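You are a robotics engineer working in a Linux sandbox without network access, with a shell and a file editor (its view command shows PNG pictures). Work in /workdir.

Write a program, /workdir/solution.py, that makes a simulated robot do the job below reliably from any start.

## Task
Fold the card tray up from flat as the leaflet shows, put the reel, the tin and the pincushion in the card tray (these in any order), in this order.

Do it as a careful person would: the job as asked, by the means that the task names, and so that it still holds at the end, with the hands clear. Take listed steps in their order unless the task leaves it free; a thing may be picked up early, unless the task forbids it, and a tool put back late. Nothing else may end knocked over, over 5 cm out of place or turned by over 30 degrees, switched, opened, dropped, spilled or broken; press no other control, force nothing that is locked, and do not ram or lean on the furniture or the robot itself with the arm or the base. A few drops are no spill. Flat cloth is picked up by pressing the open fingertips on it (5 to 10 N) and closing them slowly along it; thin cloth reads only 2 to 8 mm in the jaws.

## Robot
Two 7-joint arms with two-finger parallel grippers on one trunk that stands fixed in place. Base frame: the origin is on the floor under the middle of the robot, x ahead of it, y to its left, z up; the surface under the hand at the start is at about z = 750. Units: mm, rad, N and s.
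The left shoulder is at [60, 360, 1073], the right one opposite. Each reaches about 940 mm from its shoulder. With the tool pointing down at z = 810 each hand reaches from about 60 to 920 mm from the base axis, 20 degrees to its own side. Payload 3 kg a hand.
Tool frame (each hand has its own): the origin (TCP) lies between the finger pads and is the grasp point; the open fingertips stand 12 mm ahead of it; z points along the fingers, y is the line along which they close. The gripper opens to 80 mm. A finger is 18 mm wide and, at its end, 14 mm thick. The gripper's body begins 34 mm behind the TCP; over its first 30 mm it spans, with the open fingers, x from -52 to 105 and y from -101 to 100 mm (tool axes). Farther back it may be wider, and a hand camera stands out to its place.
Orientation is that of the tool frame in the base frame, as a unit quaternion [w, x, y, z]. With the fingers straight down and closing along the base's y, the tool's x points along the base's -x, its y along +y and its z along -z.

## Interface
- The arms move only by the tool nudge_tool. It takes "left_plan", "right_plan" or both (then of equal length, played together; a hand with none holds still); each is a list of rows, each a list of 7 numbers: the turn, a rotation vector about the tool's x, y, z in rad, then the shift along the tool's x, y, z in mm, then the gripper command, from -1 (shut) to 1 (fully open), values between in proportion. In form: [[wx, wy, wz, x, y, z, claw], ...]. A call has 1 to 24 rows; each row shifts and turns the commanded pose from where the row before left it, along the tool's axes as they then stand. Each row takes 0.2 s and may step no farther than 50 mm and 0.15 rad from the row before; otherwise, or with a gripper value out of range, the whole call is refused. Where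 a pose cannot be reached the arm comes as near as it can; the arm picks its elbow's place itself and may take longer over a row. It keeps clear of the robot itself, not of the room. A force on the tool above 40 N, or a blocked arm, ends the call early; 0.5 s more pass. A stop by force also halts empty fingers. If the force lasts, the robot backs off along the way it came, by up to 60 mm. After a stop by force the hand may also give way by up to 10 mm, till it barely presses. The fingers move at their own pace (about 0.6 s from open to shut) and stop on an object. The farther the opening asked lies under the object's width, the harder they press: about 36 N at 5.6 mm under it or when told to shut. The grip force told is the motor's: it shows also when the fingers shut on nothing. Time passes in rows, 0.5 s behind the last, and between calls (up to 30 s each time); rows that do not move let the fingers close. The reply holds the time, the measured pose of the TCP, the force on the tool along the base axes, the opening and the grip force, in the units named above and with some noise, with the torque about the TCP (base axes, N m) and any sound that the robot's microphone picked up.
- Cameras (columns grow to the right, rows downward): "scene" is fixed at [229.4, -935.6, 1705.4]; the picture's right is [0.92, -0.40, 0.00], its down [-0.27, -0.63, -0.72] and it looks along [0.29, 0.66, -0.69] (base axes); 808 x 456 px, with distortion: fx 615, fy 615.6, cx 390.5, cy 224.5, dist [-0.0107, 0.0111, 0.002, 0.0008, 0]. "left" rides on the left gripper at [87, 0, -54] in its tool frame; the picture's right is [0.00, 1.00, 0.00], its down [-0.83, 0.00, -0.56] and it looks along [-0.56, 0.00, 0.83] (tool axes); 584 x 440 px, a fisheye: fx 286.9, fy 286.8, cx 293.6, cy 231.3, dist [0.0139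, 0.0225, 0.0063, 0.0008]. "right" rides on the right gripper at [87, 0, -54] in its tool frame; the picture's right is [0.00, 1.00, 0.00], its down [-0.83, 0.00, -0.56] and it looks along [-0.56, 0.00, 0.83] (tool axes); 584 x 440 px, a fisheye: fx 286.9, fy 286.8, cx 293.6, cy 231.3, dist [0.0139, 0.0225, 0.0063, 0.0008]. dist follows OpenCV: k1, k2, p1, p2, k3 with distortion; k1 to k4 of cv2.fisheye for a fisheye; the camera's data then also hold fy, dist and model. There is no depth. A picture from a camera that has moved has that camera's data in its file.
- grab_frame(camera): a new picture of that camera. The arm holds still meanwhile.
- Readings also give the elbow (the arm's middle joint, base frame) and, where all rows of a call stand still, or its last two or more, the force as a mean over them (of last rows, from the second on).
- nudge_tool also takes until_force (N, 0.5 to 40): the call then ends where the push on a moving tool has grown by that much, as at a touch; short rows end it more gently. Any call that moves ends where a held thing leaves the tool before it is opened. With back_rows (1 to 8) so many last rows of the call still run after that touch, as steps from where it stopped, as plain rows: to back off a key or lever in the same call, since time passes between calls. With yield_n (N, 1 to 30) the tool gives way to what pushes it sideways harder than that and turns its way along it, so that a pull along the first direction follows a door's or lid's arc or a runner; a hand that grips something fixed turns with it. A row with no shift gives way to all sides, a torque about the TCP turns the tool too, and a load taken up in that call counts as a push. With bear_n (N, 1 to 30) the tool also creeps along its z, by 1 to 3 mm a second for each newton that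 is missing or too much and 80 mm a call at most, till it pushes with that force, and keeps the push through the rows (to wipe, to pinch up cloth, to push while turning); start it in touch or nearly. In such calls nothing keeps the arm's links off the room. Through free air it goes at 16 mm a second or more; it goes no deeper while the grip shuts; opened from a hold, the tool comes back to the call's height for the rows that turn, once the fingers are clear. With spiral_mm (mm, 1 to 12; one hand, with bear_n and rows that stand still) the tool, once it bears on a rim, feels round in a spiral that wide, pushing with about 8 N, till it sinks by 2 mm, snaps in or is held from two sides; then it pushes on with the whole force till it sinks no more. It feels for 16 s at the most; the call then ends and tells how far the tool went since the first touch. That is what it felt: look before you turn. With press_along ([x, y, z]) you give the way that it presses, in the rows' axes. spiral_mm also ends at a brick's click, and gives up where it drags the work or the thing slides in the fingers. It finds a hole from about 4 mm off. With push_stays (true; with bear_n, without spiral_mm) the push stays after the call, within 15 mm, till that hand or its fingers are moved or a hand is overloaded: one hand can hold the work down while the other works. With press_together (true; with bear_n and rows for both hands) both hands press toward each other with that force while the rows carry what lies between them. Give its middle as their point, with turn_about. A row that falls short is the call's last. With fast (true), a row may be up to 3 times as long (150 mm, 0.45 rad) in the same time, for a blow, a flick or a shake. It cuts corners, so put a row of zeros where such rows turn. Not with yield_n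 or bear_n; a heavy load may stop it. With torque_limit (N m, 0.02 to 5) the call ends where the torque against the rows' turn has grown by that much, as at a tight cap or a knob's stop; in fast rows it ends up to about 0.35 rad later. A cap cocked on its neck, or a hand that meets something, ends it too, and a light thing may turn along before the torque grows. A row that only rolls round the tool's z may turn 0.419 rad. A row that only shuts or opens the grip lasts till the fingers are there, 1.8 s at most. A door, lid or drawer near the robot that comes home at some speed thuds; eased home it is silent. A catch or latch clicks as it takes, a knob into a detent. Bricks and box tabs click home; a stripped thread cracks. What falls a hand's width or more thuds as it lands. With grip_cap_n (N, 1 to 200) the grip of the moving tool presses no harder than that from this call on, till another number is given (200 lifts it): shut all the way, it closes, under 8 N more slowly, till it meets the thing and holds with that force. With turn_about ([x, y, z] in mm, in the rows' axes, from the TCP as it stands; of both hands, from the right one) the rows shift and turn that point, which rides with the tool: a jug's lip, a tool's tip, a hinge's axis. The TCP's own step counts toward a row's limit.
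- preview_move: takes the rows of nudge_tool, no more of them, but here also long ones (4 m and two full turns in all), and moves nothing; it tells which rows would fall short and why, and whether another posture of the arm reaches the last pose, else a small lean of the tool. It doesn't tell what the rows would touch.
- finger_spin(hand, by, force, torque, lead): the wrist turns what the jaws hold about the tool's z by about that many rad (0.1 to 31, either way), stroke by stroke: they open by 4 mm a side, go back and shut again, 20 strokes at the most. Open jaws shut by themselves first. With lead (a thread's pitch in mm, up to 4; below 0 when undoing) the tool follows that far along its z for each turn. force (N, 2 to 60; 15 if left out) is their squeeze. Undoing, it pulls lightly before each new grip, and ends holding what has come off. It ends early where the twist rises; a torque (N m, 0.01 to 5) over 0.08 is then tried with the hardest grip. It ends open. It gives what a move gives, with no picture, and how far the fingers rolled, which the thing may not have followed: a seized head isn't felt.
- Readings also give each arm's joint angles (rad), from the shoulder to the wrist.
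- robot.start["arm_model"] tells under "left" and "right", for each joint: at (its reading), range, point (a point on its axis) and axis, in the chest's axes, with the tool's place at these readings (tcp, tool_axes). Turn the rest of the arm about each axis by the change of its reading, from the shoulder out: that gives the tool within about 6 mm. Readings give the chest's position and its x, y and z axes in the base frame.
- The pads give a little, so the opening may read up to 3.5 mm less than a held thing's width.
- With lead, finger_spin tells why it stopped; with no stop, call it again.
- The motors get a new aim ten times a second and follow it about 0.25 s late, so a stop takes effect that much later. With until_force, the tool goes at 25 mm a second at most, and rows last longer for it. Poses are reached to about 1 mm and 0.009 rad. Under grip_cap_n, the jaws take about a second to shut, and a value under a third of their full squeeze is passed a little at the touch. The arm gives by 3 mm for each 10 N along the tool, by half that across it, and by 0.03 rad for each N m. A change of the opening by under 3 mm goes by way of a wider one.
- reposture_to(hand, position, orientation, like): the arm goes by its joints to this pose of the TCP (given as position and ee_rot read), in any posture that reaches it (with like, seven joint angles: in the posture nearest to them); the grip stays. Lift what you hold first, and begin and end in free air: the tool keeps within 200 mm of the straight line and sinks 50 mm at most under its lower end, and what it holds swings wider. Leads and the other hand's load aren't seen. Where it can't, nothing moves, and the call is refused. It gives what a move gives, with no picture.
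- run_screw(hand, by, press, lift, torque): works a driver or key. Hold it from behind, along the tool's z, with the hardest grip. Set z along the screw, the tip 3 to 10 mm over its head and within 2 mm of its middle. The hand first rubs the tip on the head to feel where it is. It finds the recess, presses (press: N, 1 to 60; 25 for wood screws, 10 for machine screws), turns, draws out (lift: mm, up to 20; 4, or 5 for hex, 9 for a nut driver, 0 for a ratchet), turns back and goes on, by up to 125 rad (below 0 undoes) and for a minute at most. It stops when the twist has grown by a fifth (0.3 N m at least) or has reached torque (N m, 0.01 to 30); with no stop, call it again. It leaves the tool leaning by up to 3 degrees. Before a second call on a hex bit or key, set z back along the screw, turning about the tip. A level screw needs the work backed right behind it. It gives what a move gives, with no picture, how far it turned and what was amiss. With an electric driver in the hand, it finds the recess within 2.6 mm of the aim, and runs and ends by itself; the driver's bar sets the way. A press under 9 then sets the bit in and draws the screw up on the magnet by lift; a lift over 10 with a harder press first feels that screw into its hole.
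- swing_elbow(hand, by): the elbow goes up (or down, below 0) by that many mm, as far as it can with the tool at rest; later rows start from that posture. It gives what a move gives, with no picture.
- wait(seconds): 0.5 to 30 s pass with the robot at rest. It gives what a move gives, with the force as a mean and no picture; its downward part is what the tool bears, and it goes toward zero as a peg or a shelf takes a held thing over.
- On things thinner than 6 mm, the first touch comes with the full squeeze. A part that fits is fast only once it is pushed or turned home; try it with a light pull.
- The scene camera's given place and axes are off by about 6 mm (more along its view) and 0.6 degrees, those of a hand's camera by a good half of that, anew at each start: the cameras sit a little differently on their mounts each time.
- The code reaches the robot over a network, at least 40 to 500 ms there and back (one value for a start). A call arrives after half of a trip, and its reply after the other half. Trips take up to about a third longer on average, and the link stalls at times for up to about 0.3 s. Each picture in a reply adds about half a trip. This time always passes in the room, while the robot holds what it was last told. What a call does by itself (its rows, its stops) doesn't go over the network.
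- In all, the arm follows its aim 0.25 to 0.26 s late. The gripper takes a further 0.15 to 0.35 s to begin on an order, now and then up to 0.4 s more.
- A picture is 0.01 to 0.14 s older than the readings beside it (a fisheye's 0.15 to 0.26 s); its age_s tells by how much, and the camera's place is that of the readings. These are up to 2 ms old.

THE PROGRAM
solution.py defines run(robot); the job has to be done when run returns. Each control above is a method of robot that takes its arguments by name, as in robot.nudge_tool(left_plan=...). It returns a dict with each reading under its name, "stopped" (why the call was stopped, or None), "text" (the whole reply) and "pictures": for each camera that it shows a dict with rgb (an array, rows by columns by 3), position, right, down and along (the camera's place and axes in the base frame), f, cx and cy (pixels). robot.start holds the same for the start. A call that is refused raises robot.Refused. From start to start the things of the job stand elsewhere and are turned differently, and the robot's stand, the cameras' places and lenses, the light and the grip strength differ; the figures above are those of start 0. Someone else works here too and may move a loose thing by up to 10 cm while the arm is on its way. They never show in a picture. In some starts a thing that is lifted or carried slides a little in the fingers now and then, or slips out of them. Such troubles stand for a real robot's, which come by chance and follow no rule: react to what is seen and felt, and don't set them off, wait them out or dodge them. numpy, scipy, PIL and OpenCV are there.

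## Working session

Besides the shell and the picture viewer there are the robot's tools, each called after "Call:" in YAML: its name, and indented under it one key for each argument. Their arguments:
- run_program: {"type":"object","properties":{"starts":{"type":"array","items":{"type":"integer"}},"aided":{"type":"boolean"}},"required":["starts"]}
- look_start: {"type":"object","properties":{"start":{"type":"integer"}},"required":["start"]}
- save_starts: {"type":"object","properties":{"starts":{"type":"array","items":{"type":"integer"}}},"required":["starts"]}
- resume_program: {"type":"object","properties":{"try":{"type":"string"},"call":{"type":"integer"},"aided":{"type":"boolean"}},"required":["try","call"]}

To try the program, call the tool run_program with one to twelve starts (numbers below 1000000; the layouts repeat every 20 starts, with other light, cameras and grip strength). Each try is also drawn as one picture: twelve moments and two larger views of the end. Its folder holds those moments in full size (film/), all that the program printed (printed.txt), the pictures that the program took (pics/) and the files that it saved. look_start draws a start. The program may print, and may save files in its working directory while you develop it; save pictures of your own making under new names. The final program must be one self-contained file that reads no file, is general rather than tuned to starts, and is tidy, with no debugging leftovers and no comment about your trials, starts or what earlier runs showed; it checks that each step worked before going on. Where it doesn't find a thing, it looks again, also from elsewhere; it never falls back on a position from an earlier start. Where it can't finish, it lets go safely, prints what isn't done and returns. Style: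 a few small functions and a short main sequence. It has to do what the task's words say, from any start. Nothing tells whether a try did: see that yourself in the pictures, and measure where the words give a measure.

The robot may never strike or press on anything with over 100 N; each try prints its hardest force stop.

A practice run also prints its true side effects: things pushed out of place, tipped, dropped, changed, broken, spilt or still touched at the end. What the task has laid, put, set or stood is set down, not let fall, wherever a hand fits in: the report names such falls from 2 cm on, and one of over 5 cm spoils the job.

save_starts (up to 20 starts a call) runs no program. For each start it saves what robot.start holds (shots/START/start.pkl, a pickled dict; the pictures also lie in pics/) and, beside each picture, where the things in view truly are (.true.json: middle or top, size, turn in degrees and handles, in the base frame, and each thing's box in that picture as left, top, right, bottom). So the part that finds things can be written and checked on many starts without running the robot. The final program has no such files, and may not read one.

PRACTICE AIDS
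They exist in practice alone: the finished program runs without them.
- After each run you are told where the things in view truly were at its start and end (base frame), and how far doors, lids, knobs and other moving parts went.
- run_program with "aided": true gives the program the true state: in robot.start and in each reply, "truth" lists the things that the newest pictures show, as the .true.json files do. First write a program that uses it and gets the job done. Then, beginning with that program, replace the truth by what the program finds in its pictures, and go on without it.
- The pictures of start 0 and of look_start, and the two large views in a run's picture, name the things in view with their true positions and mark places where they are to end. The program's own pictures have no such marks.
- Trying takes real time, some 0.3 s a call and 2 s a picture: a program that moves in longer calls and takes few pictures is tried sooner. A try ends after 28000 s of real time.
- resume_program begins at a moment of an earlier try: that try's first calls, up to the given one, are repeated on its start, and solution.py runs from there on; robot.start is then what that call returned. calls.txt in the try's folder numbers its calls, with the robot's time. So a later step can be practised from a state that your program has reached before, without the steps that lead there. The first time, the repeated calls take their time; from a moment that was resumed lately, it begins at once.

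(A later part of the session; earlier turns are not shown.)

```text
truly, parts that move: card tray right back ear turns from 90 (shut) to 0 (open) degrees: 0 at the start, -3.6 to 157.6 on the way, 89.6 at the end; card tray right inner wall turns from 90 (shut) to 0 (open) degrees: 0 at the start, 0 to 137.8 on the way, 97.9 at the end; card tray right wall top turns from 90 (shut) to 0 (open) degrees: 0 at the start, 0 to 82.9 on the way, 81.3 at the end; card tray right outer wall turns from 90 (shut) to 0 (open) degrees: 0 at the start, -0.1 to 90.5 on the way, 89.6 at the end; card tray back wall turns from 90 (shut) to 0 (open) degrees: 0 at the start, 0 to 138.2 on the way, 89.5 at the end; card tray left inner wall turns from 90 (shut) to 0 (open) degrees: 0 at the start, 0 to 132.6 on the way, 99.5 at the end; card tray right front ear turns from 90 (shut) to 0 (open) degrees: 0 at the start, -8.9 to 162.2 on the way, 89.5 at the end; card tray left wall top turns from 90 (shut) to 0 (open) degrees: 0 at the start, 0 to 80.9 on the way, 79.7 at the end
close_end: the tabs have not clicked
put_in: stopped in row 19 (right hand): the held thing left the tool; the commanded pose is now the measured one
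The tray is folded and the three things are in it.

start 47: the program ran to its end; ended at 758 s after 425 calls; force stops 0; side effects: none; picture: runs/092_start47/film.png
truly, at the start (base frame, mm): card tray middle [617.0, 1.0, 751.0], turned -73.0 degrees; reel middle [569.0, -274.0, 774.0], turned 73.0 degrees; card tray inside top [621.0, 2.0, 753.0], turned -73.0 degrees; tin middle [674.0, -262.0, 764.0], turned -61.0 degrees; pincushion middle [740.0, 398.0, 767.0], turned -103.0 degrees; card tray right front ear middle [567.0, -155.0, 751.0], turned to 0.0 degrees (shut 90.0, open 0.0); card tray right inner wall middle [677.0, -191.0, 751.0], turned to 0.0 degrees (shut 90.0, open 0.0); card tray right wall top middle [667.0, -161.0, 751.0], turned to 0.0 degrees (shut 90.0, open 0.0); card tray right outer wall middle [658.0, -130.0, 751.0], turned to 0.0 degrees (shut 90.0, open 0.0); card tray left inner wall middle [557.0, 194.0, 751.0], turned to 0.0 degrees (shut 90.0, open 0.0); card tray left wall top middle [566.0, 164.0, 751.0], turned to 0.0 degrees (shut 90.0, open 0.0); card tray front wall middle [525.0, -27.0, 751.0], turned to 0.0 degrees (shut 90.0, open 0.0); card tray left outer wall middle [576.0, 133.0, 751.0], turned to 0.0 degrees (shut 90.0, open 0.0); card tray left front ear middle [487.0, 102.0, 751.0], turned to 0.0 degrees (shut 90.0, open 0.0); card tray right back ear middle [747.0, -99.0, 751.0], turned to 0.0 degrees (shut 90.0, open 0.0); card tray left back ear middle [667.0, 158.0, 751.0], turned to 0.0 degrees (shut 90.0, open 0.0)
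truly, at the end (base frame, mm): card tray middle [622.0, -111.0, 751.0], turned -50.0 degrees; reel middle [622.0, -113.0, 777.0], turned 73.0 degrees; card tray inside top [625.0, -109.0, 753.0], turned -50.0 degrees; tin middle [657.0, -155.0, 767.0], turned -61.0 degrees; pincushion middle [586.0, -70.0, 770.0], turned -103.0 degrees; card tray right wall top middle [690.0, -192.0, 810.0], turned to 78.7 degrees (shut 90.0, open 0.0); card tray left wall top middle [554.0, -31.0, 810.0], turned to 81.9 degrees (shut 90.0, open 0.0); card tray front wall middle [571.0, -154.0, 781.0], turned to 89.7 degrees (shut 90.0, open 0.0); card tray back wall middle [674.0, -67.0, 781.0], turned to 85.4 degrees (shut 90.0, open 0.0); card tray right inner wall middle [687.0, -189.0, 782.0], turned to 100.4 degrees (shut 90.0, open 0.0); card tray left inner wall middle [556.0, -34.0, 782.0], turned to 97.3 degrees (shut 90.0, open 0.0); card tray right outer wall middle [692.0, -194.0, 781.0], turned to 89.6 degrees (shut 90.0, open 0.0); card tray left outer wall middle [552.0, -28.0, 781.0], turned to 89.6 degrees (shut 90.0, open 0.0); card tray right front ear middle [661.0, -215.0, 779.0], turned to 89.6 degrees (shut 90.0, open 0.0); card tray left back ear middle [584.0, -6.0, 782.0], turned to 89.5 degrees (shut 90.0, open 0.0); leaflet middle [932.0, 154.0, 883.0], turned -105.0 degrees
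truly, parts that move: card tray right front ear turns from 90 (shut) to 0 (open) degrees: 0 at the start, -5.4 to 158.2 on the way, 89.6 at the end; card tray right inner wall turns from 90 (shut) to 0 (open) degrees: 0 at the start, 0 to 136.7 on the way, 100.4 at the end; card tray right wall top turns from 90 (shut) to 0 (open) degrees: 0 at the start, 0 to 80.8 on the way, 78.7 at the end; card tray right outer wall turns from 90 (shut) to 0 (open) degrees: 0 at the start, -0.1 to 90.5 on the way, 89.6 at the end; card tray left inner wall turns from 90 (shut) to 0 (open) degrees: 0 at the start, 0 to 134.7 on the way, 97.3 at the end; card tray left wall top turns from 90 (shut) to 0 (open) degrees: 0 at the start, 0 to 83.7 on the way, 81.9 at the end; card tray front wall turns from 90 (shut) to 0 (open) degrees: 0 at the start, 0 to 139.6 on the way, 89.7 at the end; card tray left outer wall turns from 90 (shut) to 0 (open) degrees: 0 at the start, -0.1 to 90.5 on the way, 89.6 at the end
close_end: the tabs have not clicked
The tray is folded and the three things are in it.

start 48: the program ran to its end; ended at 630 s after 354 calls; force stops 2, the hardest at 40 N; side effects: none; picture: runs/092_start48/film.png
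truly, at the start (base frame, mm): card tray middle [538.0, 32.0, 751.0], turned 98.0 degrees; reel middle [718.0, -236.0, 774.0], turned -169.0 degrees; card tray inside top [534.0, 31.0, 753.0], turned 98.0 degrees; tin middle [520.0, -336.0, 764.0], turned 74.0 degrees; pincushion middle [670.0, 355.0, 767.0], turned -161.0 degrees; card tray right wall top middle [514.0, 200.0, 751.0], turned to 0.0 degrees (shut 90.0, open 0.0); card tray right inner wall middle [509.0, 231.0, 751.0], turned to 0.0 degrees (shut 90.0, open 0.0); card tray right outer wall middle [518.0, 168.0, 751.0], turned to 0.0 degrees (shut 90.0, open 0.0); card tray right front ear middle [612.0, 179.0, 751.0], turned to 0.0 degrees (shut 90.0, open 0.0); card tray right back ear middle [425.0, 151.0, 751.0], turned to 0.0 degrees (shut 90.0, open 0.0); card tray left inner wall middle [567.0, -168.0, 751.0], turned to 0.0 degrees (shut 90.0, open 0.0); card tray front wall middle [633.0, 46.0, 751.0], turned to 0.0 degrees (shut 90.0, open 0.0); card tray left wall top middle [563.0, -136.0, 751.0], turned to 0.0 degrees (shut 90.0, open 0.0); card tray back wall middle [443.0, 18.0, 751.0], turned to 0.0 degrees (shut 90.0, open 0.0); card tray left outer wall middle [558.0, -104.0, 751.0], turned to 0.0 degrees (shut 90.0, open 0.0); card tray left back ear middle [464.0, -115.0, 751.0], turned to 0.0 degrees (shut 90.0, open 0.0)
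truly, at the end (base frame, mm): card tray middle [562.0, -105.0, 751.0], turned 123.0 degrees; reel middle [558.0, -103.0, 777.0], turned -167.0 degrees; card tray inside top [559.0, -107.0, 753.0], turned 123.0 degrees; tin middle [589.0, -151.0, 767.0], turned 76.0 degrees; pincushion middle [531.0, -63.0, 770.0], turned -157.0 degrees; card tray right wall top middle [504.0, -17.0, 810.0], turned to 81.3 degrees (shut 90.0, open 0.0); card tray left wall top middle [620.0, -193.0, 810.0], turned to 81.0 degrees (shut 90.0, open 0.0); card tray back wall middle [506.0, -142.0, 781.0], turned to 89.2 degrees (shut 90.0, open 0.0); card tray front wall middle [620.0, -67.0, 781.0], turned to 85.5 degrees (shut 90.0, open 0.0); card tray right inner wall middle [506.0, -20.0, 782.0], turned to 97.9 degrees (shut 90.0, open 0.0); card tray left inner wall middle [618.0, -190.0, 782.0], turned to 98.2 degrees (shut 90.0, open 0.0); card tray right outer wall middle [503.0, -14.0, 781.0], turned to 89.6 degrees (shut 90.0, open 0.0); card tray left outer wall middle [622.0, -196.0, 781.0], turned to 89.6 degrees (shut 90.0, open 0.0); card tray right front ear middle [537.0, 4.0, 782.0], turned to 89.5 degrees (shut 90.0, open 0.0); card tray right back ear middle [473.0, -38.0, 780.0], turned to 89.6 degrees (shut 90.0, open 0.0); card tray left front ear middle [652.0, -172.0, 782.0], turned to 89.5 degrees (shut 90.0, open 0.0)
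truly, parts that move: card tray right wall top turns from 90 (shut) to 0 (open) degrees: 0 at the start, -0.1 to 82.6 on the way, 81.3 at the end; card tray right inner wall turns from 90 (shut) to 0 (open) degrees: 0 at the start, -0.2 to 135.8 on the way, 97.9 at the end; card tray right outer wall turns from 90 (shut) to 0 (open) degrees: 0 at the start, 0 to 90.5 on the way, 89.6 at the end; card tray right front ear turns from 90 (shut) to 0 (open) degrees: 0 at the start, -7.4 to 154.6 on the way, 89.5 at the end; card tray right back ear turns from 90 (shut) to 0 (open) degrees: 0 at the start, -4.9 to 160.3 on the way, 89.6 at the end; card tray left inner wall turns from 90 (shut) to 0 (open) degrees: 0 at the start, 0 to 131.9 on the way, 98.2 at the end; card tray front wall turns from 90 (shut) to 0 (open) degrees: 0 at the start, 0 to 140.5 on the way, 85.5 at the end; card tray left wall top turns from 90 (shut) to 0 (open) degrees: 0 at the start, 0 to 82.9 on the way, 81 at the end
The tray is folded and the three things are in it.

start 49: the program ran to its end; ended at 664 s after 360 calls; force stops 0; side effects: none; picture: runs/092_start49/film.png
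truly, at the start (base frame, mm): card tray middle [656.0, -37.0, 751.0], turned -145.0 degrees; reel middle [653.0, -291.0, 774.0], turned -69.0 degrees; card tray inside top [658.0, -41.0, 753.0], turned -145.0 degrees; tin middle [573.0, -301.0, 764.0], turned -111.0 degrees; pincushion middle [568.0, 366.0, 767.0], turned 149.0 degrees; card tray right back ear middle [598.0, -192.0, 751.0], turned to 0.0 degrees (shut 90.0, open 0.0); card tray left front ear middle [713.0, 117.0, 751.0], turned to 0.0 degrees (shut 90.0, open 0.0); card tray right inner wall middle [490.0, -152.0, 751.0], turned to 0.0 degrees (shut 90.0, open 0.0); card tray right wall top middle [516.0, -134.0, 751.0], turned to 0.0 degrees (shut 90.0, open 0.0); card tray right outer wall middle [543.0, -116.0, 751.0], turned to 0.0 degrees (shut 90.0, open 0.0); card tray front wall middle [601.0, 41.0, 751.0], turned to 0.0 degrees (shut 90.0, open 0.0); card tray left outer wall middle [769.0, 41.0, 751.0], turned to 0.0 degrees (shut 90.0, open 0.0); card tray back wall middle [710.0, -116.0, 751.0], turned to 0.0 degrees (shut 90.0, open 0.0); card tray right front ear middle [491.0, -36.0, 751.0], turned to 0.0 degrees (shut 90.0, open 0.0); card tray left wall top middle [795.0, 59.0, 751.0], turned to 0.0 degrees (shut 90.0, open 0.0); card tray left inner wall middle [822.0, 77.0, 751.0], turned to 0.0 degrees (shut 90.0, open 0.0)
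truly, at the end (base frame, mm): card tray middle [600.0, 69.0, 751.0], turned -126.0 degrees; reel middle [599.0, 69.0, 777.0], turned -64.0 degrees; card tray inside top [604.0, 66.0, 753.0], turned -126.0 degrees; tin middle [566.0, 22.0, 767.0], turned -106.0 degrees; pincushion middle [634.0, 115.0, 770.0], turned 153.0 degrees; card tray left wall top middle [662.0, 154.0, 810.0], turned to 81.4 degrees (shut 90.0, open 0.0); card tray right wall top middle [539.0, -17.0, 810.0], turned to 79.5 degrees (shut 90.0, open 0.0); card tray front wall middle [546.0, 108.0, 781.0], turned to 89.6 degrees (shut 90.0, open 0.0); card tray back wall middle [656.0, 28.0, 781.0], turned to 85.2 degrees (shut 90.0, open 0.0); card tray left inner wall middle [660.0, 151.0, 782.0], turned to 97.8 degrees (shut 90.0, open 0.0); card tray right inner wall middle [541.0, -14.0, 782.0], turned to 99.7 degrees (shut 90.0, open 0.0); card tray left outer wall middle [664.0, 156.0, 781.0], turned to 89.6 degrees (shut 90.0, open 0.0); card tray right outer wall middle [537.0, -19.0, 781.0], turned to 89.6 degrees (shut 90.0, open 0.0); card tray left front ear middle [632.0, 175.0, 779.0], turned to 89.6 degrees (shut 90.0, open 0.0); card tray right front ear middle [509.0, 5.0, 779.0], turned to 89.6 degrees (shut 90.0, open 0.0); leaflet middle [959.0, -48.0, 883.0], turned -108.0 degrees
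truly, parts that move: card tray right back ear turns from 90 (shut) to 0 (open) degrees: 0 at the start, -7.8 to 154.8 on the way, 89.5 at the end; card tray left front ear turns from 90 (shut) to 0 (open) degrees: 0 at the start, -4.3 to 156.4 on the way, 89.6 at the end; card tray right inner wall turns from 90 (shut) to 0 (open) degrees: 0 at the start, -0.1 to 136.1 on the way, 99.7 at the end; card tray right wall top turns from 90 (shut) to 0 (open) degrees: 0 at the start, 0 to 80.8 on the way, 79.5 at the end; card tray right outer wall turns from 90 (shut) to 0 (open) degrees: 0 at the start, -0.1 to 90.5 on the way, 89.6 at the end; card tray front wall turns from 90 (shut) to 0 (open) degrees: 0 at the start, 0 to 138.6 on the way, 89.6 at the end; card tray left outer wall turns from 90 (shut) to 0 (open) degrees: 0 at the start, -0.1 to 90.5 on the way, 89.6 at the end; card tray back wall turns from 90 (shut) to 0 (open) degrees: 0 at the start, 0 to 140.8 on the way, 85.2 at the end
The tray is folded and the three things are in it.

start 51: the program ran to its end; ended at 731 s after 349 calls; force stops 0; side effects: none; picture: runs/092_start51/film.png
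truly, at the start (base frame, mm): card tray middle [534.0, 67.0, 751.0], turned 74.0 degrees; reel middle [564.0, -291.0, 774.0], turned -118.0 degrees; card tray inside top [530.0, 68.0, 753.0], turned 74.0 degrees; tin middle [657.0, -258.0, 764.0], turned -45.0 degrees; pincushion middle [566.0, 355.0, 767.0], turned 33.0 degrees; card tray right inner wall middle [590.0, 261.0, 751.0], turned to 0.0 degrees (shut 90.0, open 0.0); card tray right wall top middle [581.0, 230.0, 751.0], turned to 0.0 degrees (shut 90.0, open 0.0); card tray right outer wall middle [572.0, 199.0, 751.0], turned to 0.0 degrees (shut 90.0, open 0.0); card tray right front ear middle [662.0, 170.0, 751.0], turned to 0.0 degrees (shut 90.0, open 0.0); card tray right back ear middle [481.0, 223.0, 751.0], turned to 0.0 degrees (shut 90.0, open 0.0); card tray left inner wall middle [478.0, -126.0, 751.0], turned to 0.0 degrees (shut 90.0, open 0.0); card tray left front ear middle [587.0, -88.0, 751.0], turned to 0.0 degrees (shut 90.0, open 0.0); card tray left wall top middle [486.0, -96.0, 751.0], turned to 0.0 degrees (shut 90.0, open 0.0); card tray left outer wall middle [495.0, -65.0, 751.0], turned to 0.0 degrees (shut 90.0, open 0.0); card tray front wall middle [625.0, 41.0, 751.0], turned to 0.0 degrees (shut 90.0, open 0.0); card tray back wall middle [442.0, 94.0, 751.0], turned to 0.0 degrees (shut 90.0, open 0.0)
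truly, at the end (base frame, mm): card tray middle [566.0, 119.0, 751.0], turned 53.0 degrees; reel middle [566.0, 123.0, 777.0], turned -117.0 degrees; card tray inside top [562.0, 122.0, 753.0], turned 53.0 degrees; tin middle [531.0, 77.0, 767.0], turned -43.0 degrees; pincushion middle [596.0, 163.0, 770.0], turned 35.0 degrees; card tray right wall top middle [630.0, 203.0, 810.0], turned to 80.4 degrees (shut 90.0, open 0.0); card tray left wall top middle [502.0, 36.0, 810.0], turned to 80.3 degrees (shut 90.0, open 0.0); card tray back wall middle [513.0, 160.0, 781.0], turned to 90.2 degrees (shut 90.0, open 0.0); card tray front wall middle [620.0, 78.0, 781.0], turned to 85.7 degrees (shut 90.0, open 0.0); card tray right inner wall middle [627.0, 200.0, 782.0], turned to 98.8 degrees (shut 90.0, open 0.0); card tray left inner wall middle [504.0, 39.0, 782.0], turned to 98.9 degrees (shut 90.0, open 0.0); card tray right outer wall middle [632.0, 205.0, 781.0], turned to 89.6 degrees (shut 90.0, open 0.0); card tray left outer wall middle [500.0, 33.0, 781.0], turned to 89.6 degrees (shut 90.0, open 0.0); leaflet middle [924.0, 175.0, 883.0], turned -89.0 degrees
truly, parts that move: card tray right inner wall turns from 90 (shut) to 0 (open) degrees: 0 at the start, 0 to 138 on the way, 98.8 at the end; card tray right wall top turns from 90 (shut) to 0 (open) degrees: 0 at the start, 0 to 82 on the way, 80.4 at the end; card tray right outer wall turns from 90 (shut) to 0 (open) degrees: 0 at the start, -0.1 to 90.5 on the way, 89.6 at the end; card tray right front ear turns from 90 (shut) to 0 (open) degrees: 0 at the start, -5.5 to 163 on the way, 89.6 at the end; card tray right back ear turns from 90 (shut) to 0 (open) degrees: 0 at the start, -5.1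 to 157.7 on the way, 89.6 at the end; card tray left inner wall turns from 90 (shut) to 0 (open) degrees: 0 at the start, 0 to 135.7 on the way, 98.9 at the end; card tray left front ear turns from 90 (shut) to 0 (open) degrees: 0 at the start, -5.5 to 153.9 on the way, 89.6 at the end; card tray left wall top turns from 90 (shut) to 0 (open) degrees: 0 at the start, 0 to 81.5 on the way, 80.3 at the end
The tray is folded and the three things are in it.
```

```bash
cd /workdir; ls; ls runs | tail -20; cat dev/b.sh; wc -l src/*.py; cat src/a_base.py
```

```text
dev
pics
runs
shots
solution.py
src
src_043
src_061
src_066
src_079
src_081
src_088
src_092
start0
088_start33
088_start34
088_start35
088_start36
088_start37
088_start38
088_start39
089_start25
090_start25
091_start31
092_start40
092_start41
092_start42
092_start43
092_start44
092_start45
092_start47
092_start48
092_start49
092_start51
#!/bin/bash
# b.sh [dbg [extra]] : build solution.py
cd /workdir/src; cat a_base.py b_see.py c_fold.py d_things.py > ../solution.py
if [ "$1" = dbg ]; then cat z_dbg.py >> ../solution.py; [ -n "$2" ] && echo -e "$2" >> ../solution.py; fi
python3 -c "compile(open('/workdir/solution.py').read(),'s','exec')"
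  314 src/a_base.py
  294 src/b_see.py
  317 src/c_fold.py
  270 src/d_things.py
   67 src/z_dbg.py
 1262 total
"""Fold the card tray from its flat blank, then put the reel, the tin and the pincushion in it.

Lengths are mm and angles degrees. Places on the tray are given as (u, v, z): u runs along it
to the robot's left, v across it towards the robot, and z up from the table.
"""
import contextlib
import itertools
import re

import cv2
import numpy as np
from scipy import ndimage
from scipy.optimize import minimize
from scipy.spatial.transform import Rotation

HANDS = ("left", "right")
SIDE = {"left": 1, "right": -1}
OTHER = {"left": "right", "right": "left"}
UP = np.array([0.0, 0.0, 1.0])
STAY = [(None, None, None)]  # a way point is (position, axes, opening); None keeps what is

TABLE = 750.0
TIP = 12.3         # from the TCP to the fingertips
FINGER = 13.5      # thickness of a fingertip
NEAREST = 320      # from its shoulder that a hand can be, upright and at any height
VIEW = 200         # height of the TCP for a close look
GRASP = 23         # height of the TCP over the foot of a thing that it holds
OVER = 82          # height that takes a thing over the tray's walls, even if it slides a little

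CARD = 2.8         # thickness of the card
END = 108.0        # u of the end walls' hinges
EAR = 105.0        # u of the ears' hinges
EDGE = 66.5        # v of the long walls' hinges
WALL = 58.5        # height of a wall

# name: radius, height, u of its place in the tray
THINGS = {"reel": (17, 48, 0), "tin": (25, 28, -58), "pincushion": (24, 34, 58)}


class Trouble(Exception):
    """A step has not gone as it should."""


def expect(condition, otherwise):
    if not condition:
        raise Trouble(otherwise)


# ---------------------------------------------------------------- geometry

def sin(angle):
    return np.sin(np.radians(angle))


def cos(angle):
    return np.cos(np.radians(angle))


def turn(axis, angle):
    return Rotation.from_rotvec(np.radians(angle) * axis).as_matrix()


def bearing(vector):
    return np.degrees(np.arctan2(vector[1], vector[0]))


def apart(a, b):
    return np.hypot(a[0] - b[0], a[1] - b[1])


def facing(heading, lean=0):
    """Tool axes with the fingers down and the camera towards heading; the top leans that way."""
    out = np.array([cos(heading), sin(heading), 0.0])
    return turn(np.cross(UP, out), lean) @ np.column_stack([out, np.cross(out, UP), -UP])


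def heading_of(hand, direction):
    """The bearing of a direction, within the full turn that the hand's wrist can make."""
    least = -45 * SIDE[hand]
    return (bearing(direction) - least) % 360 + least


def shoulder(hand):
    return np.array([60.0, 360.0 * SIDE[hand], TABLE])


def within_reach(hand, point, farthest=800):
    """The point, moved towards or away from the hand's shoulder till the upright hand can be over it."""
    away = (point - shoulder(hand)) * (1, 1, 0)
    return point + away * (np.clip(np.linalg.norm(away), NEAREST, farthest) / np.linalg.norm(away) - 1)


class Frame:
    """A place and a turn on the table, as those of the tray."""

    def __init__(self, centre, yaw=0.0):
        self.centre, self.yaw = np.array([centre[0], centre[1], TABLE]), yaw % 180
        self.axes = turn(UP, self.yaw)
        self.u, self.v = self.axes[:, 0], self.axes[:, 1]
        # Each hand works on the end at its own side and on the long wall that faces its side.
        self.near, self.far = ("right", "left") if self.yaw > 90 else ("left", "right")
        self.wall = {self.near: 1, self.far: -1}

    def at(self, u, v, z):
        return self.centre + np.stack(np.broadcast_arrays(u, v, z), -1) @ self.axes.T

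    def local(self, point):
        return (point - self.centre) @ self.axes

    def outside(self, point):
        """How far the point lies outside the tray's walls; below 0, inside them."""
        return max(abs(self.local(point))[:2] - (END - 4, EDGE))

    def along(self, hand, lean=0):
        """Tool axes with jaws that close along the tray."""
        return facing(self.yaw + 90 * self.wall[hand], lean)

    def across(self, hand, lean=0):
        """Tool axes with jaws that close across the tray."""
        return facing(self.yaw + 90 - 90 * SIDE[hand], lean)

    def route(self, goal):
        """Frames in small steps from this one to the goal."""
        count = int(max(apart(goal.centre, self.centre) / 20, abs(goal.yaw - self.yaw) / 5)) + 2
        return [Frame(self.centre + k * (goal.centre - self.centre), self.yaw + k * (goal.yaw - self.yaw))
                for k in np.linspace(0, 1, count)]


# ---------------------------------------------------------------- arms

class Arms:
    """Moves the hands to poses in the base frame, keeping track of what they were told."""

    def __init__(self, robot):
        self.robot, self.reply = robot, robot.start
        self.aim = {h: (self.position(h), self.axes(h), min(self.width(h), 80.0)) for h in HANDS}
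        self.unsure = set()   # hands whose aim is only an estimate, after a push
        self.holder = None    # the hand that keeps the tray down, and its force
        self.heard = ""

    def position(self, hand):
        return np.array(self.reply[hand + "_position"], float)

    def axes(self, hand):
        return Rotation.from_quat(np.roll(self.reply[hand + "_ee_rot"], -1)).as_matrix()

    def width(self, hand):
        return self.reply[hand + "_grip_width"]

    def force(self, hand):
        return np.array(self.reply[hand + "_contact_force"], float)

    def feels(self, hand):
        """The size of the force on the hand, as a mean where its last rows stood still."""
        return np.linalg.norm(self.reply.get(hand + "_mean force", self.force(hand)))

    def shifted(self, hand, shift, opening=None):
        return self.aim[hand][0] + shift, None, opening

    def settle(self, hand):
        self.aim[hand] = (self.position(hand), self.axes(hand), self.aim[hand][2])

    def split(self, paths, step):
        """One pose a row for each hand; the hands pass their way points together."""
        poses = {h: [self.aim[h]] for h in paths}
        for points in itertools.zip_longest(*paths.values(), fillvalue=STAY[0]):
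            legs = {}
            for hand, point in zip(paths, points):
                start = poses[hand][-1]
                goal = [old if new is None else new for old, new in zip(start, point)]
                legs[hand] = (start, goal[0] - start[0],
                              Rotation.from_matrix(start[1].T @ goal[1]).as_rotvec(), goal[2] - start[2])
            rows = int(max(max(np.linalg.norm(shift) / step, np.linalg.norm(spin) / 0.14)
                           for _, shift, spin, _ in legs.values()) - 1e-6) + 1
            for hand, (start, shift, spin, widen) in legs.items():
                notches = max(1, min(rows, int(abs(widen) / 3.2)))  # the jaws take no steps under 3 mm
                poses[hand] += [(start[0] + k * shift, start[1] @ Rotation.from_rotvec(k * spin).as_matrix(),
                                 start[2] + widen * round(k * notches) / notches)
                                for k in np.arange(1, rows + 1) / rows]
        return {h: p[1:] for h, p in poses.items()}

    def row(self, hand, pose):
        position, axes, _ = self.aim[hand]
        self.aim[hand] = pose
        spin = Rotation.from_matrix(axes.T @ pose[1]).as_rotvec()
        return [float(x) for x in (*spin, *(axes.T @ (pose[0] - position)), np.clip(pose[2] / 40 - 1, -1, 1))]

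    def track(self, hand, options):
        """Bring the hand's aim up to date after a call."""
        position, axes, opening = self.aim[hand]
        if "bear_n" in options:
            way = axes @ np.array(options.get("press_along", UP))
            if options.get("press_together"):
                way = self.position(OTHER[hand]) - self.position(hand)
            way = way / np.linalg.norm(way)
            give = 0.15 * (1 + abs(way @ axes[:, 2])) * self.force(hand)
            self.aim[hand] = (position + way * (way @ (self.position(hand) - give - position)), axes, opening)
            self.unsure.add(hand)
        elif np.linalg.norm(self.force(hand)) < 2.2:
            if hand in self.unsure:
                self.settle(hand)
                self.unsure.discard(hand)
            elif np.linalg.norm(self.position(hand) - position) > 2.8:
                self.aim[hand] = (self.position(hand), axes, opening)

    def send(self, poses, options):
        """Play up to 24 rows. Returns why they were stopped, or None."""
        for hand in HANDS:
            if hand not in poses and np.linalg.norm(self.force(hand)) > 2.2:
                self.settle(hand)
                self.unsure.add(hand)
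        plans = {h + "_plan": [self.row(h, pose) for pose in rows] for h, rows in poses.items()}
        try:
            self.reply = self.robot.nudge_tool(**plans, **options)
        except self.robot.Refused as why:
            for hand in poses:
                self.settle(hand)
            raise Trouble(f"a move was refused: {why}")
        self.heard += " ".join(re.findall(r"heard:.*", self.reply["text"]))
        short = [float(mm) for mm in re.findall(r"short by ([\d.]+) mm", self.reply["text"])]
        for hand in poses:
            if self.reply["stopped"] or short:
                self.settle(hand)
                self.unsure.add(hand)
            else:
                self.track(hand, options)
        expect(max(short, default=0) < 5, "a pose is out of reach")
        return self.reply["stopped"]

    def move(self, paths, step=35, resume=0, **options):
        """Take the hands through their way points; after a stop, go on up to `resume` times.

        Returns True where a touch (until_force) ended the move.
        """
        poses = self.split(paths, step)
        for first in range(0, len(next(iter(poses.values()))), 24):
            why = self.send({h: p[first:first + 24] for h, p in poses.items()}, options)
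            if why and "until_force" in options and re.search("as much as was asked|passed its limit", why):
                return True
            if why:
                expect(resume > 0, why)
                if self.holder and "force" in why:
                    self.keep_down(*self.holder)
                done = first + int((re.findall(r"row (\d+)", why) or [1])[0]) - 1
                return self.move({h: p[done:] for h, p in poses.items()}, step, resume - 1, **options)
        return False

    def go(self, hand, *points, **options):
        return self.move({hand: list(points)}, **options)

    def both(self, path, **options):
        return self.move({h: path(h) for h in HANDS}, **options)

    def lower(self, paths, slack=0):
        """Go down where nothing should be in the way, except on the last few mm."""
        if self.move(paths, step=5, until_force=8):
            left = [self.position(h)[2] - min(p[0][2] for p in path if p[0] is not None) for h, path in paths.items()]
            expect(max(left) < slack, "something is in the way of the fingers")

    def keep_down(self, hand, force):
        self.holder = None
        self.go(hand, *STAY * 4, resume=1, bear_n=force, push_stays=True)
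        self.holder = (hand, force)

    def rise(self, hands=HANDS, height=140):
        def path(hand):
            position = self.aim[hand][0]
            clear, top = [position + UP * max(0, TABLE + z - position[2]) for z in (80, height)]
            return [(clear, None, None), (within_reach(hand, top, 1000), None, None)]

        self.move({h: path(h) for h in hands}, resume=2)

    def travel(self, goals):
        """Rise, then go through the air to a pose for each hand, turning the way that the wrists allow."""
        def halfway(hand, position, axes, _):
            headings = [heading_of(hand, a[:, 0]) for a in (self.aim[hand][1], axes)]
            return within_reach(hand, (self.aim[hand][0] + position) / 2), facing(np.mean(headings)), None

        if min(self.aim[h][0][2] for h in goals) < TABLE + 125:
            self.rise(goals)
        self.move({h: [halfway(h, *goal), goal] for h, goal in goals.items()}, step=45)
        for hand in goals:
            self.raise_elbow(hand)

    def raise_elbow(self, hand):
        """Bring a twisted arm back into one upright plane, where it leaves room for the other."""
        joints, (position, axes, _) = self.reply[hand + "_joint angles"], self.aim[hand]
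        if max(abs(joints[2]), abs(joints[4])) > 0.25:
            swing = -SIDE[hand] * np.radians(bearing(position - shoulder(hand)))
            roll = swing + SIDE[hand] * np.radians(heading_of(hand, axes[:, 0]) - 180)
            tilt = (apart(position, shoulder(hand)) - 450) / 400
            like = [float(x) for x in (swing, tilt, 0, joints[3], 0, joints[5], roll)]
            orientation = np.roll(Rotation.from_matrix(axes).as_quat(), 1).tolist()
            with contextlib.suppress(self.robot.Refused):
                self.reply = self.robot.reposture_to(hand=hand, position=position.tolist(), orientation=orientation,
                                                     like=like)

    def release(self, hands):
        """Take the push off the hands, then open them a little."""
        wider = {h: min(80, self.width(h) + 20) if self.width(h) > 1.5 else None for h in hands}
        self.move({h: [self.shifted(h, (0.25, 0.25, 0.45) * self.force(h)), *STAY, (None, None, wider[h])]
                   for h in hands}, resume=2)

    def let_go(self):
        """Open the hands, draw them back from what they push on and take them up; the holder goes last."""
        groups = [[OTHER[self.holder[0]]], [self.holder[0]]] if self.holder else [HANDS]
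        self.holder = None
        for hands in groups:
            self.release(hands)
            for _ in range(10):
                pushes = {h: self.force(h) * (1, 1, 0) for h in hands if apart(self.force(h), (0, 0)) > 2.5}
                if pushes:
                    self.move({h: [self.shifted(h, 10 * f / np.linalg.norm(f))] for h, f in pushes.items()}, resume=1)
            self.rise(hands, 170)
```

```bash
cd /workdir; cat src/b_see.py
```

```text
# ---------------------------------------------------------------- pictures

# Weights on brightness, redness and blueness that tell the card from the wood, and light from shade.
CARD_TONE, LIGHT_TONE = np.array([0, 10, 6]), np.array([1.5, 0, 0])


class Picture:
    """A hand camera's picture as brightness, redness and blueness, each against the table's wood."""

    def __init__(self, data, shift=0.0, wood=None):
        self.data, self.position = data, np.array(data["position"]) + shift
        self.axes = np.column_stack([data["right"], data["down"], data["along"]])
        rgb = np.asarray(data["rgb"], np.float32)
        red, green, blue = np.log(cv2.GaussianBlur(rgb, (0, 0), 0.8) + 4).transpose(2, 0, 1)
        self.tone = np.dstack([green, red - green, blue - green])[:int(0.7 * len(rgb))]  # fingers cut off
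        yellowish = self.tone[self.tone[..., 2] < -0.15]
        expect(len(yellowish) > 1000, "the table is not in view")
        self.wood = np.median(yellowish, 0)
        if wood is not None:
            self.wood[1:] = wood[1:]
        self.tone = self.tone - self.wood

    def at(self, points):
        """The tones at a two-dimensional array of points; not a number where they are out of view."""
        x, y, z = np.moveaxis((points - self.position) @ self.axes, -1, 0)
        off = np.hypot(x, y) + 1e-9
        angle = np.arctan2(off, z)
        scale = angle * np.polyval([*self.data["dist"][::-1], 1], angle ** 2) / off
        column = np.where(angle < 1.05, self.data["cx"] + self.data["f"] * x * scale, -9)
        row = self.data["cy"] + self.data["fy"] * y * scale
        return cv2.remap(self.tone, column.astype(np.float32), row.astype(np.float32), cv2.INTER_LINEAR,
                         borderValue=(np.nan,) * 3)


def grid(x_range, y_range, step, height=0.0):
    x, y = np.meshgrid(np.arange(*x_range, step), np.arange(*y_range, step), indexing="ij")
    return np.dstack([x, y, np.full(x.shape, TABLE + height)])


def ramp(value, zero, one):
    return np.nan_to_num(np.clip((value - zero) / (one - zero), 0, 1)).astype(np.float32)


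def disc_mean(image, inner, outer):
    span = np.arange(-int(outer), int(outer) + 1)
    radius = np.hypot(*np.meshgrid(span, span))
    kernel = ((radius >= inner) & (radius <= outer)).astype(np.float32)
    return cv2.filter2D(image, -1, kernel / kernel.sum())


def largest(mask, trim=True):
    parts, count = ndimage.label(ndimage.binary_opening(mask) if trim else mask)
    return parts == (1 + np.argmax(np.bincount(parts.ravel())[1:]) if count else -1)


def hull(mask):
    filled = np.zeros(mask.shape, np.uint8)
    if mask.any():
        cv2.fillConvexPoly(filled, cv2.convexHull(cv2.findNonZero(mask.astype(np.uint8))), 1)
    return filled > 0


def spot_thing(picture, name, points, step, fallen):
    """For each point of a level grid, how well the named thing's top fits there (up to 1), or its side if fallen."""
    radius, height = (8, 28) if fallen else (21, 28) if name == "pincushion" else THINGS[name][:2]
    bright, red, blue = np.moveaxis(picture.at(points + UP * height), -1, 0)
    if name == "reel" and fallen:
        colour = ramp(red, 0.2, 0.3) * ramp(blue, -0.05, -0.15)
    elif name == "reel":
        colour = ramp(blue, 0.15, 0.25) * ramp(bright, -0.1, 0.15) * ramp(abs(red + 0.1), 0.25, 0.15)
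    elif name == "tin":
        colour = ramp(red, -0.2, -0.4)
    else:
        colour = ramp(red, 0.25, 0.45) * ramp(blue, 0.05, 0.2)
    around, rim = np.where(np.isnan(red), 0.5, colour).astype(np.float32), 30 if fallen else radius + 1
    fit = disc_mean(colour, 0, radius / step) - 1.5 * disc_mean(around, rim / step, (rim + 8) / step)
    steep = apart(points.T, picture.position).T < 0.8 * (picture.position[2] - TABLE)
    return fit * steep if fallen else fit  # from afar, a standing thing shows its side too


def find_thing(pictures, name, points, step, or_fallen, allowed):
    """The place on a level grid where the named thing stands, or lies; None where it does not show."""
    for fallen in (False, True)[:1 + or_fallen]:
        fit = np.max([spot_thing(p, name, points, step, fallen) for p in pictures], 0) * allowed
        if fit.max() > 0.55:
            return points[largest(fit > fit.max() - (0.15 if fallen else 0.02), trim=False)].mean(0)
    return None


class Table:
    """A map of the table's top, with the leaflet that stands on it."""
    STEP = 4.0

    def __init__(self, pictures):
        self.points = grid((200, 1100), (-800, 800), self.STEP)
        views = [p.at(self.points)[..., 2] for p in pictures]
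        self.blue = np.fmin.reduce(views)
        self.top = ndimage.binary_fill_holes(largest(self.blue < 0.21))
        behind = self.points[..., 0] - np.percentile(self.points[self.top][:, 0], 1)
        within = (behind > 200) & (behind < 640) & ndimage.binary_erosion(self.top.sum(0) > 50, iterations=8)
        covered = [hull(largest(within & (blue > 0.21))) | np.isnan(blue) for blue in views]
        leaflet = np.all(covered, 0) & ~np.isnan(self.blue) | (behind > 640)
        self.top &= ~leaflet
        self.maps = {"top": self.depth(self.top), "leaflet": -self.depth(leaflet)}

    def depth(self, region):
        return self.STEP * (ndimage.distance_transform_edt(region) - ndimage.distance_transform_edt(~region))

    def room(self, kind, points):
        """How far the points lie inside the "top", or outside the "leaflet"."""
        cells = (np.atleast_2d(points)[:, :2] - self.points[0, 0, :2]) / self.STEP
        return ndimage.map_coordinates(self.maps[kind], cells.T, order=1, mode="nearest")

    def bears(self, points):
        """Which points of a grid a thing could stand on."""
        return self.room("top", points.reshape(-1, 3)).reshape(points.shape[:2]) > -10

    def find_blank(self):
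        """Where the flat blank fits best: the card is a little bluer than the wood around it."""
        quarter = np.array([(231, 0), (231, 62), (166, 67), (166, 108), (141, 121), (105, 125), (0, 125)])
        outline = np.vstack([quarter, quarter[::-1] * (-1, 1), -quarter, quarter[::-1] * (1, -1)])
        card = np.where(self.top & (self.blue < 0.21), np.clip(self.blue, -0.03, 0.13), 0).astype(np.float32)
        fits = []
        for yaw in range(0, 180, 2):
            corners = outline @ turn(UP, yaw)[:2, :2].T / self.STEP + 66
            shape = cv2.fillPoly(np.zeros((133, 133), np.uint8), [corners[:, ::-1].round().astype(np.int32)], 1)
            inner = shape - cv2.erode(shape, np.ones((13, 13), np.uint8))
            outer = cv2.dilate(shape, np.ones((13, 13), np.uint8)) - shape
            kernel = (shape / shape.sum() + inner / inner.sum() - 2.0 * outer / outer.sum()).astype(np.float32)
            fit = cv2.filter2D(card, -1, kernel, borderType=cv2.BORDER_CONSTANT)
            fits.append((fit.max(), yaw, fit.argmax()))
        fit, yaw, cell = max(fits)
        expect(fit > 0.06, "the blank is not in view")
        return Frame(self.points.reshape(-1, 3)[cell], yaw)


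def edge(start, end, inward, tone):
    """Marks along an edge: each a point inside, a point outside, and the tone that the inside has more of."""
    points = np.linspace(start, end, 8)
    return np.stack([points + inward, points - inward, np.tile(tone, (8, 1))], 1)


def tray_marks(closed, flat):
    """The edges that show on the tray when the ends of the hands in `closed` are closed."""
    edges = []
    for hand, w in itertools.product(HANDS, (1, -1)):
        s = SIDE[hand]
        u, v = np.array([2.0 * s, 0, 0]), np.array([0, 2.0 * w, 0])
        if hand in closed:
            edges += [edge((s * 107.3, w * 4, 63), (s * 107.3, w * 55, 63), -u, CARD_TONE),
                      edge((s * 100.7, w * 4, 63), (s * 100.7, w * 55, 63), u, LIGHT_TONE),
                      edge((s * 5, w * 70.5, 60), (s * 85, w * 70.5, 60), -v, CARD_TONE)]
        else:
            edges += [edge((s * (102.5 + 2 * k), w * 24, CARD), (s * (102.5 + 2 * k), w * 46, CARD), k * u, LIGHT_TONE)
                      for k in (1, -1)]
            edges += [edge((s * 178, w * 63, CARD), (s * 224, w * 61, CARD), -v, CARD_TONE),
                      edge((s * 229, w * 2, CARD), (s * 229, w * 56, CARD), -u, CARD_TONE)]
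        if flat:
            edges += [edge((s * 5, w * 125, CARD), (s * 100, w * 125, CARD), -v, CARD_TONE)]
    return np.vstack(edges)


def wall_marks(wall, angle):
    """The outline of a long wall whose ears are not folded yet."""
    upward, along = np.array([0, wall * cos(angle), sin(angle)]), np.array([1.0, 0, 0])
    hinge = np.array([0, wall * EDGE, CARD])
    edges = [edge(*(hinge + s * 167.5 * along + r * upward for r in (10, 38)), -2.5 * s * along, CARD_TONE)
             for s in (1, -1)]
    top = edge(*(hinge + WALL * upward + u * along for u in (100, -100)), -2.5 * upward, CARD_TONE)
    return np.vstack(edges + [top])


def ear_marks(hand, wall, wall_angle, ear_angle):
    """The top edge of an ear: seen from over the tray, the ear is darker than the flap behind it."""
    upward = np.array([0, wall * cos(wall_angle), sin(wall_angle)])
    inward = np.array([0, -wall * sin(wall_angle), cos(wall_angle)])
    onward = np.array([SIDE[hand] * cos(ear_angle), 0, 0]) + sin(ear_angle) * inward
    hinge = np.array([SIDE[hand] * EAR, wall * EDGE, CARD])
    return edge(hinge + 57 * upward + 12 * onward, hinge + 50 * upward + 46 * onward, -9 * upward, -LIGHT_TONE)


def contrast(picture, frame, marks, shifts=np.zeros((1, 3))):
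    """For each shift of the frame, how well the marks lie on edges in the picture (0 to 1)."""
    points = frame.centre + marks[:, :2].reshape(-1, 3) @ frame.axes.T
    tones = picture.at(points + shifts[:, None])
    return ramp(((tones[:, ::2] - tones[:, 1::2]) * marks[:, 2]).sum(-1), 0, 1).mean(1)


def fit_marks(picture, guess, marks, reach):
    """The frame within reach of the guess in which the marks fit best, and how well they do.

    The fit also tells the camera's height, which is put right in the picture.
    """
    shifts = grid((-reach, reach + 1), (-reach, reach + 1), 3.0, -TABLE).reshape(-1, 3)
    yaws = guess.yaw + np.arange(-6 - reach // 8, 7 + reach // 8, 1.5)
    fits = np.array([contrast(picture, Frame(guess.centre, yaw), marks, shifts) for yaw in yaws])
    yaw, shift = np.unravel_index(fits.argmax(), fits.shape)
    start = np.array([*shifts[shift], yaws[yaw]])
    best = minimize(lambda x: -contrast(picture, Frame(guess.centre, x[3]), marks, x[None, :3])[0], start,
                    method="Nelder-Mead",
                    options={"initial_simplex": start + np.vstack([np.diag([2, 2, 3, 1]), -np.ones(4)]), "xatol": 0.05})
    if -best.fun > 0.3:
        picture.position = picture.position - best.x[2] * UP
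    return Frame(guess.centre + best.x[:3], best.x[3]), -best.fun


class Scene:
    """What the robot knows of the table, the tray and the things, and how it finds out."""

    def __init__(self, arms):
        self.arms, self.wood = arms, {}
        self.error = {h: np.zeros(3) for h in HANDS}  # of each camera's place, in tool axes
        self.table = self.tray = self.picture = None
        self.things, self.seen = {}, []     # where each thing was last seen; those seen with the tray
        self.flat, self.closed = True, []   # the hands whose ends of the tray are closed
        self.load = None                    # the thing that is being carried, its hand, and where it stood

    def grab(self, hand):
        self.arms.go(hand, *STAY)
        data = self.arms.robot.grab_frame(camera=hand)["pictures"][hand]
        self.picture = Picture(data, self.arms.axes(hand) @ self.error[hand], self.wood.get(hand))
        self.wood.setdefault(hand, self.picture.wood)
        return self.picture

    def survey(self, x=450, y=260):
        """Look over the whole table from high up; map it and note the things that show."""
        self.arms.travel({h: (np.array([x, SIDE[h] * y, TABLE + 440]), facing(180), 80) for h in HANDS})
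        pictures = [self.grab(h) for h in HANDS]
        self.table = self.table or Table(pictures)
        points = grid((200, 1100), (-800, 800), 2.0)
        places = {name: find_thing(pictures, name, points, 2.0, True, self.table.bears(points)) for name in THINGS}
        self.things = {name: place for name, place in places.items() if place is not None}

    def look(self, hand, point, heading):
        """A close picture, with the hand above the point; the other hand makes way."""
        point, other = within_reach(hand, point, 760), OTHER[hand]
        goals = {hand: (point + UP * VIEW, facing(heading), 80)}
        if SIDE[other] * (self.arms.aim[other][0][1] - point[1]) < 320:
            aside = np.array([np.clip(point[0], 420, 500), point[1] + SIDE[other] * 350, TABLE + 230])
            goals[other] = (aside, facing(180), None)
        self.arms.travel(goals)
        return self.grab(hand)

    def shows(self, name, or_fallen=True, reach=125):
        """Does the newest picture show the thing within reach of where it was? If so, its place is noted."""
        points = self.things[name] + grid((-165, 165), (-165, 165), 1.0, -TABLE)
        allowed = self.table.bears(points) & (apart(points.T, self.things[name]).T < reach)
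        place = find_thing([self.picture], name, points, 1.0, or_fallen, allowed)
        if place is not None:
            self.things[name] = place
        return place is not None

    def locate_tray(self, hand=None, twist=0):
        """Find the tray anew, and the things around it; where it has moved, look again from over it."""
        hand, marks = hand or self.tray.near, tray_marks(self.closed, self.flat)
        for aside in (0, 0, 60, -60, 0):
            guess = self.tray
            picture = self.look(hand, guess.centre + aside * guess.v, guess.yaw + 90 - SIDE[hand] * twist)
            tray, fit = fit_marks(picture, guess, marks, 15)
            if fit < 0.3:
                tray, fit = fit_marks(picture, guess, marks, 120)
            if fit > 0.2:
                self.tray = tray
            if fit > 0.3 and apart(tray.centre, guess.centre) < 25:
                self.seen = [name for name, place in self.things.items() if self.shows(name, tray.outside(place) < 0)]
                return tray
        raise Trouble("the tray is not found")

    def calibrate(self, hand):
        """Two looks at the blank, a quarter turn apart, tell how far the hand's camera is off."""
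        seen = [(self.locate_tray(hand, twist).centre[:2], self.arms.axes(hand)[:2, :2]) for twist in (90, 0)]
        error = np.linalg.solve(seen[0][1] - seen[1][1], seen[1][0] - seen[0][0])
        expect(np.linalg.norm(error) < 15, "the blank has moved between two looks")
        self.error[hand][:2] += error

    def wall_angle(self, hand):
        """How far the hand's long wall has risen; one that stands is seen edge on, or not at all."""
        fit, angle = max((contrast(self.picture, self.tray, wall_marks(self.tray.wall[hand], a))[0], a)
                         for a in range(80))
        return angle if fit > 0.33 else 75

    def ears_folded(self, hand):
        return all(max(contrast(self.picture, self.tray, ear_marks(hand, wall, *angles))[0]
                       for angles in itertools.product(range(65, 90, 5), range(70, 110, 4))) > 0.37
                   for wall in (1, -1))

    def search(self, name):
        """Look for a lost thing from high up, from one place after another."""
        for stand in ((450, 260), (560, 400), (380, 180)):
            self.survey(*stand)
            if name in self.things:
                return
        raise Trouble(f"the {name} is not found")
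```

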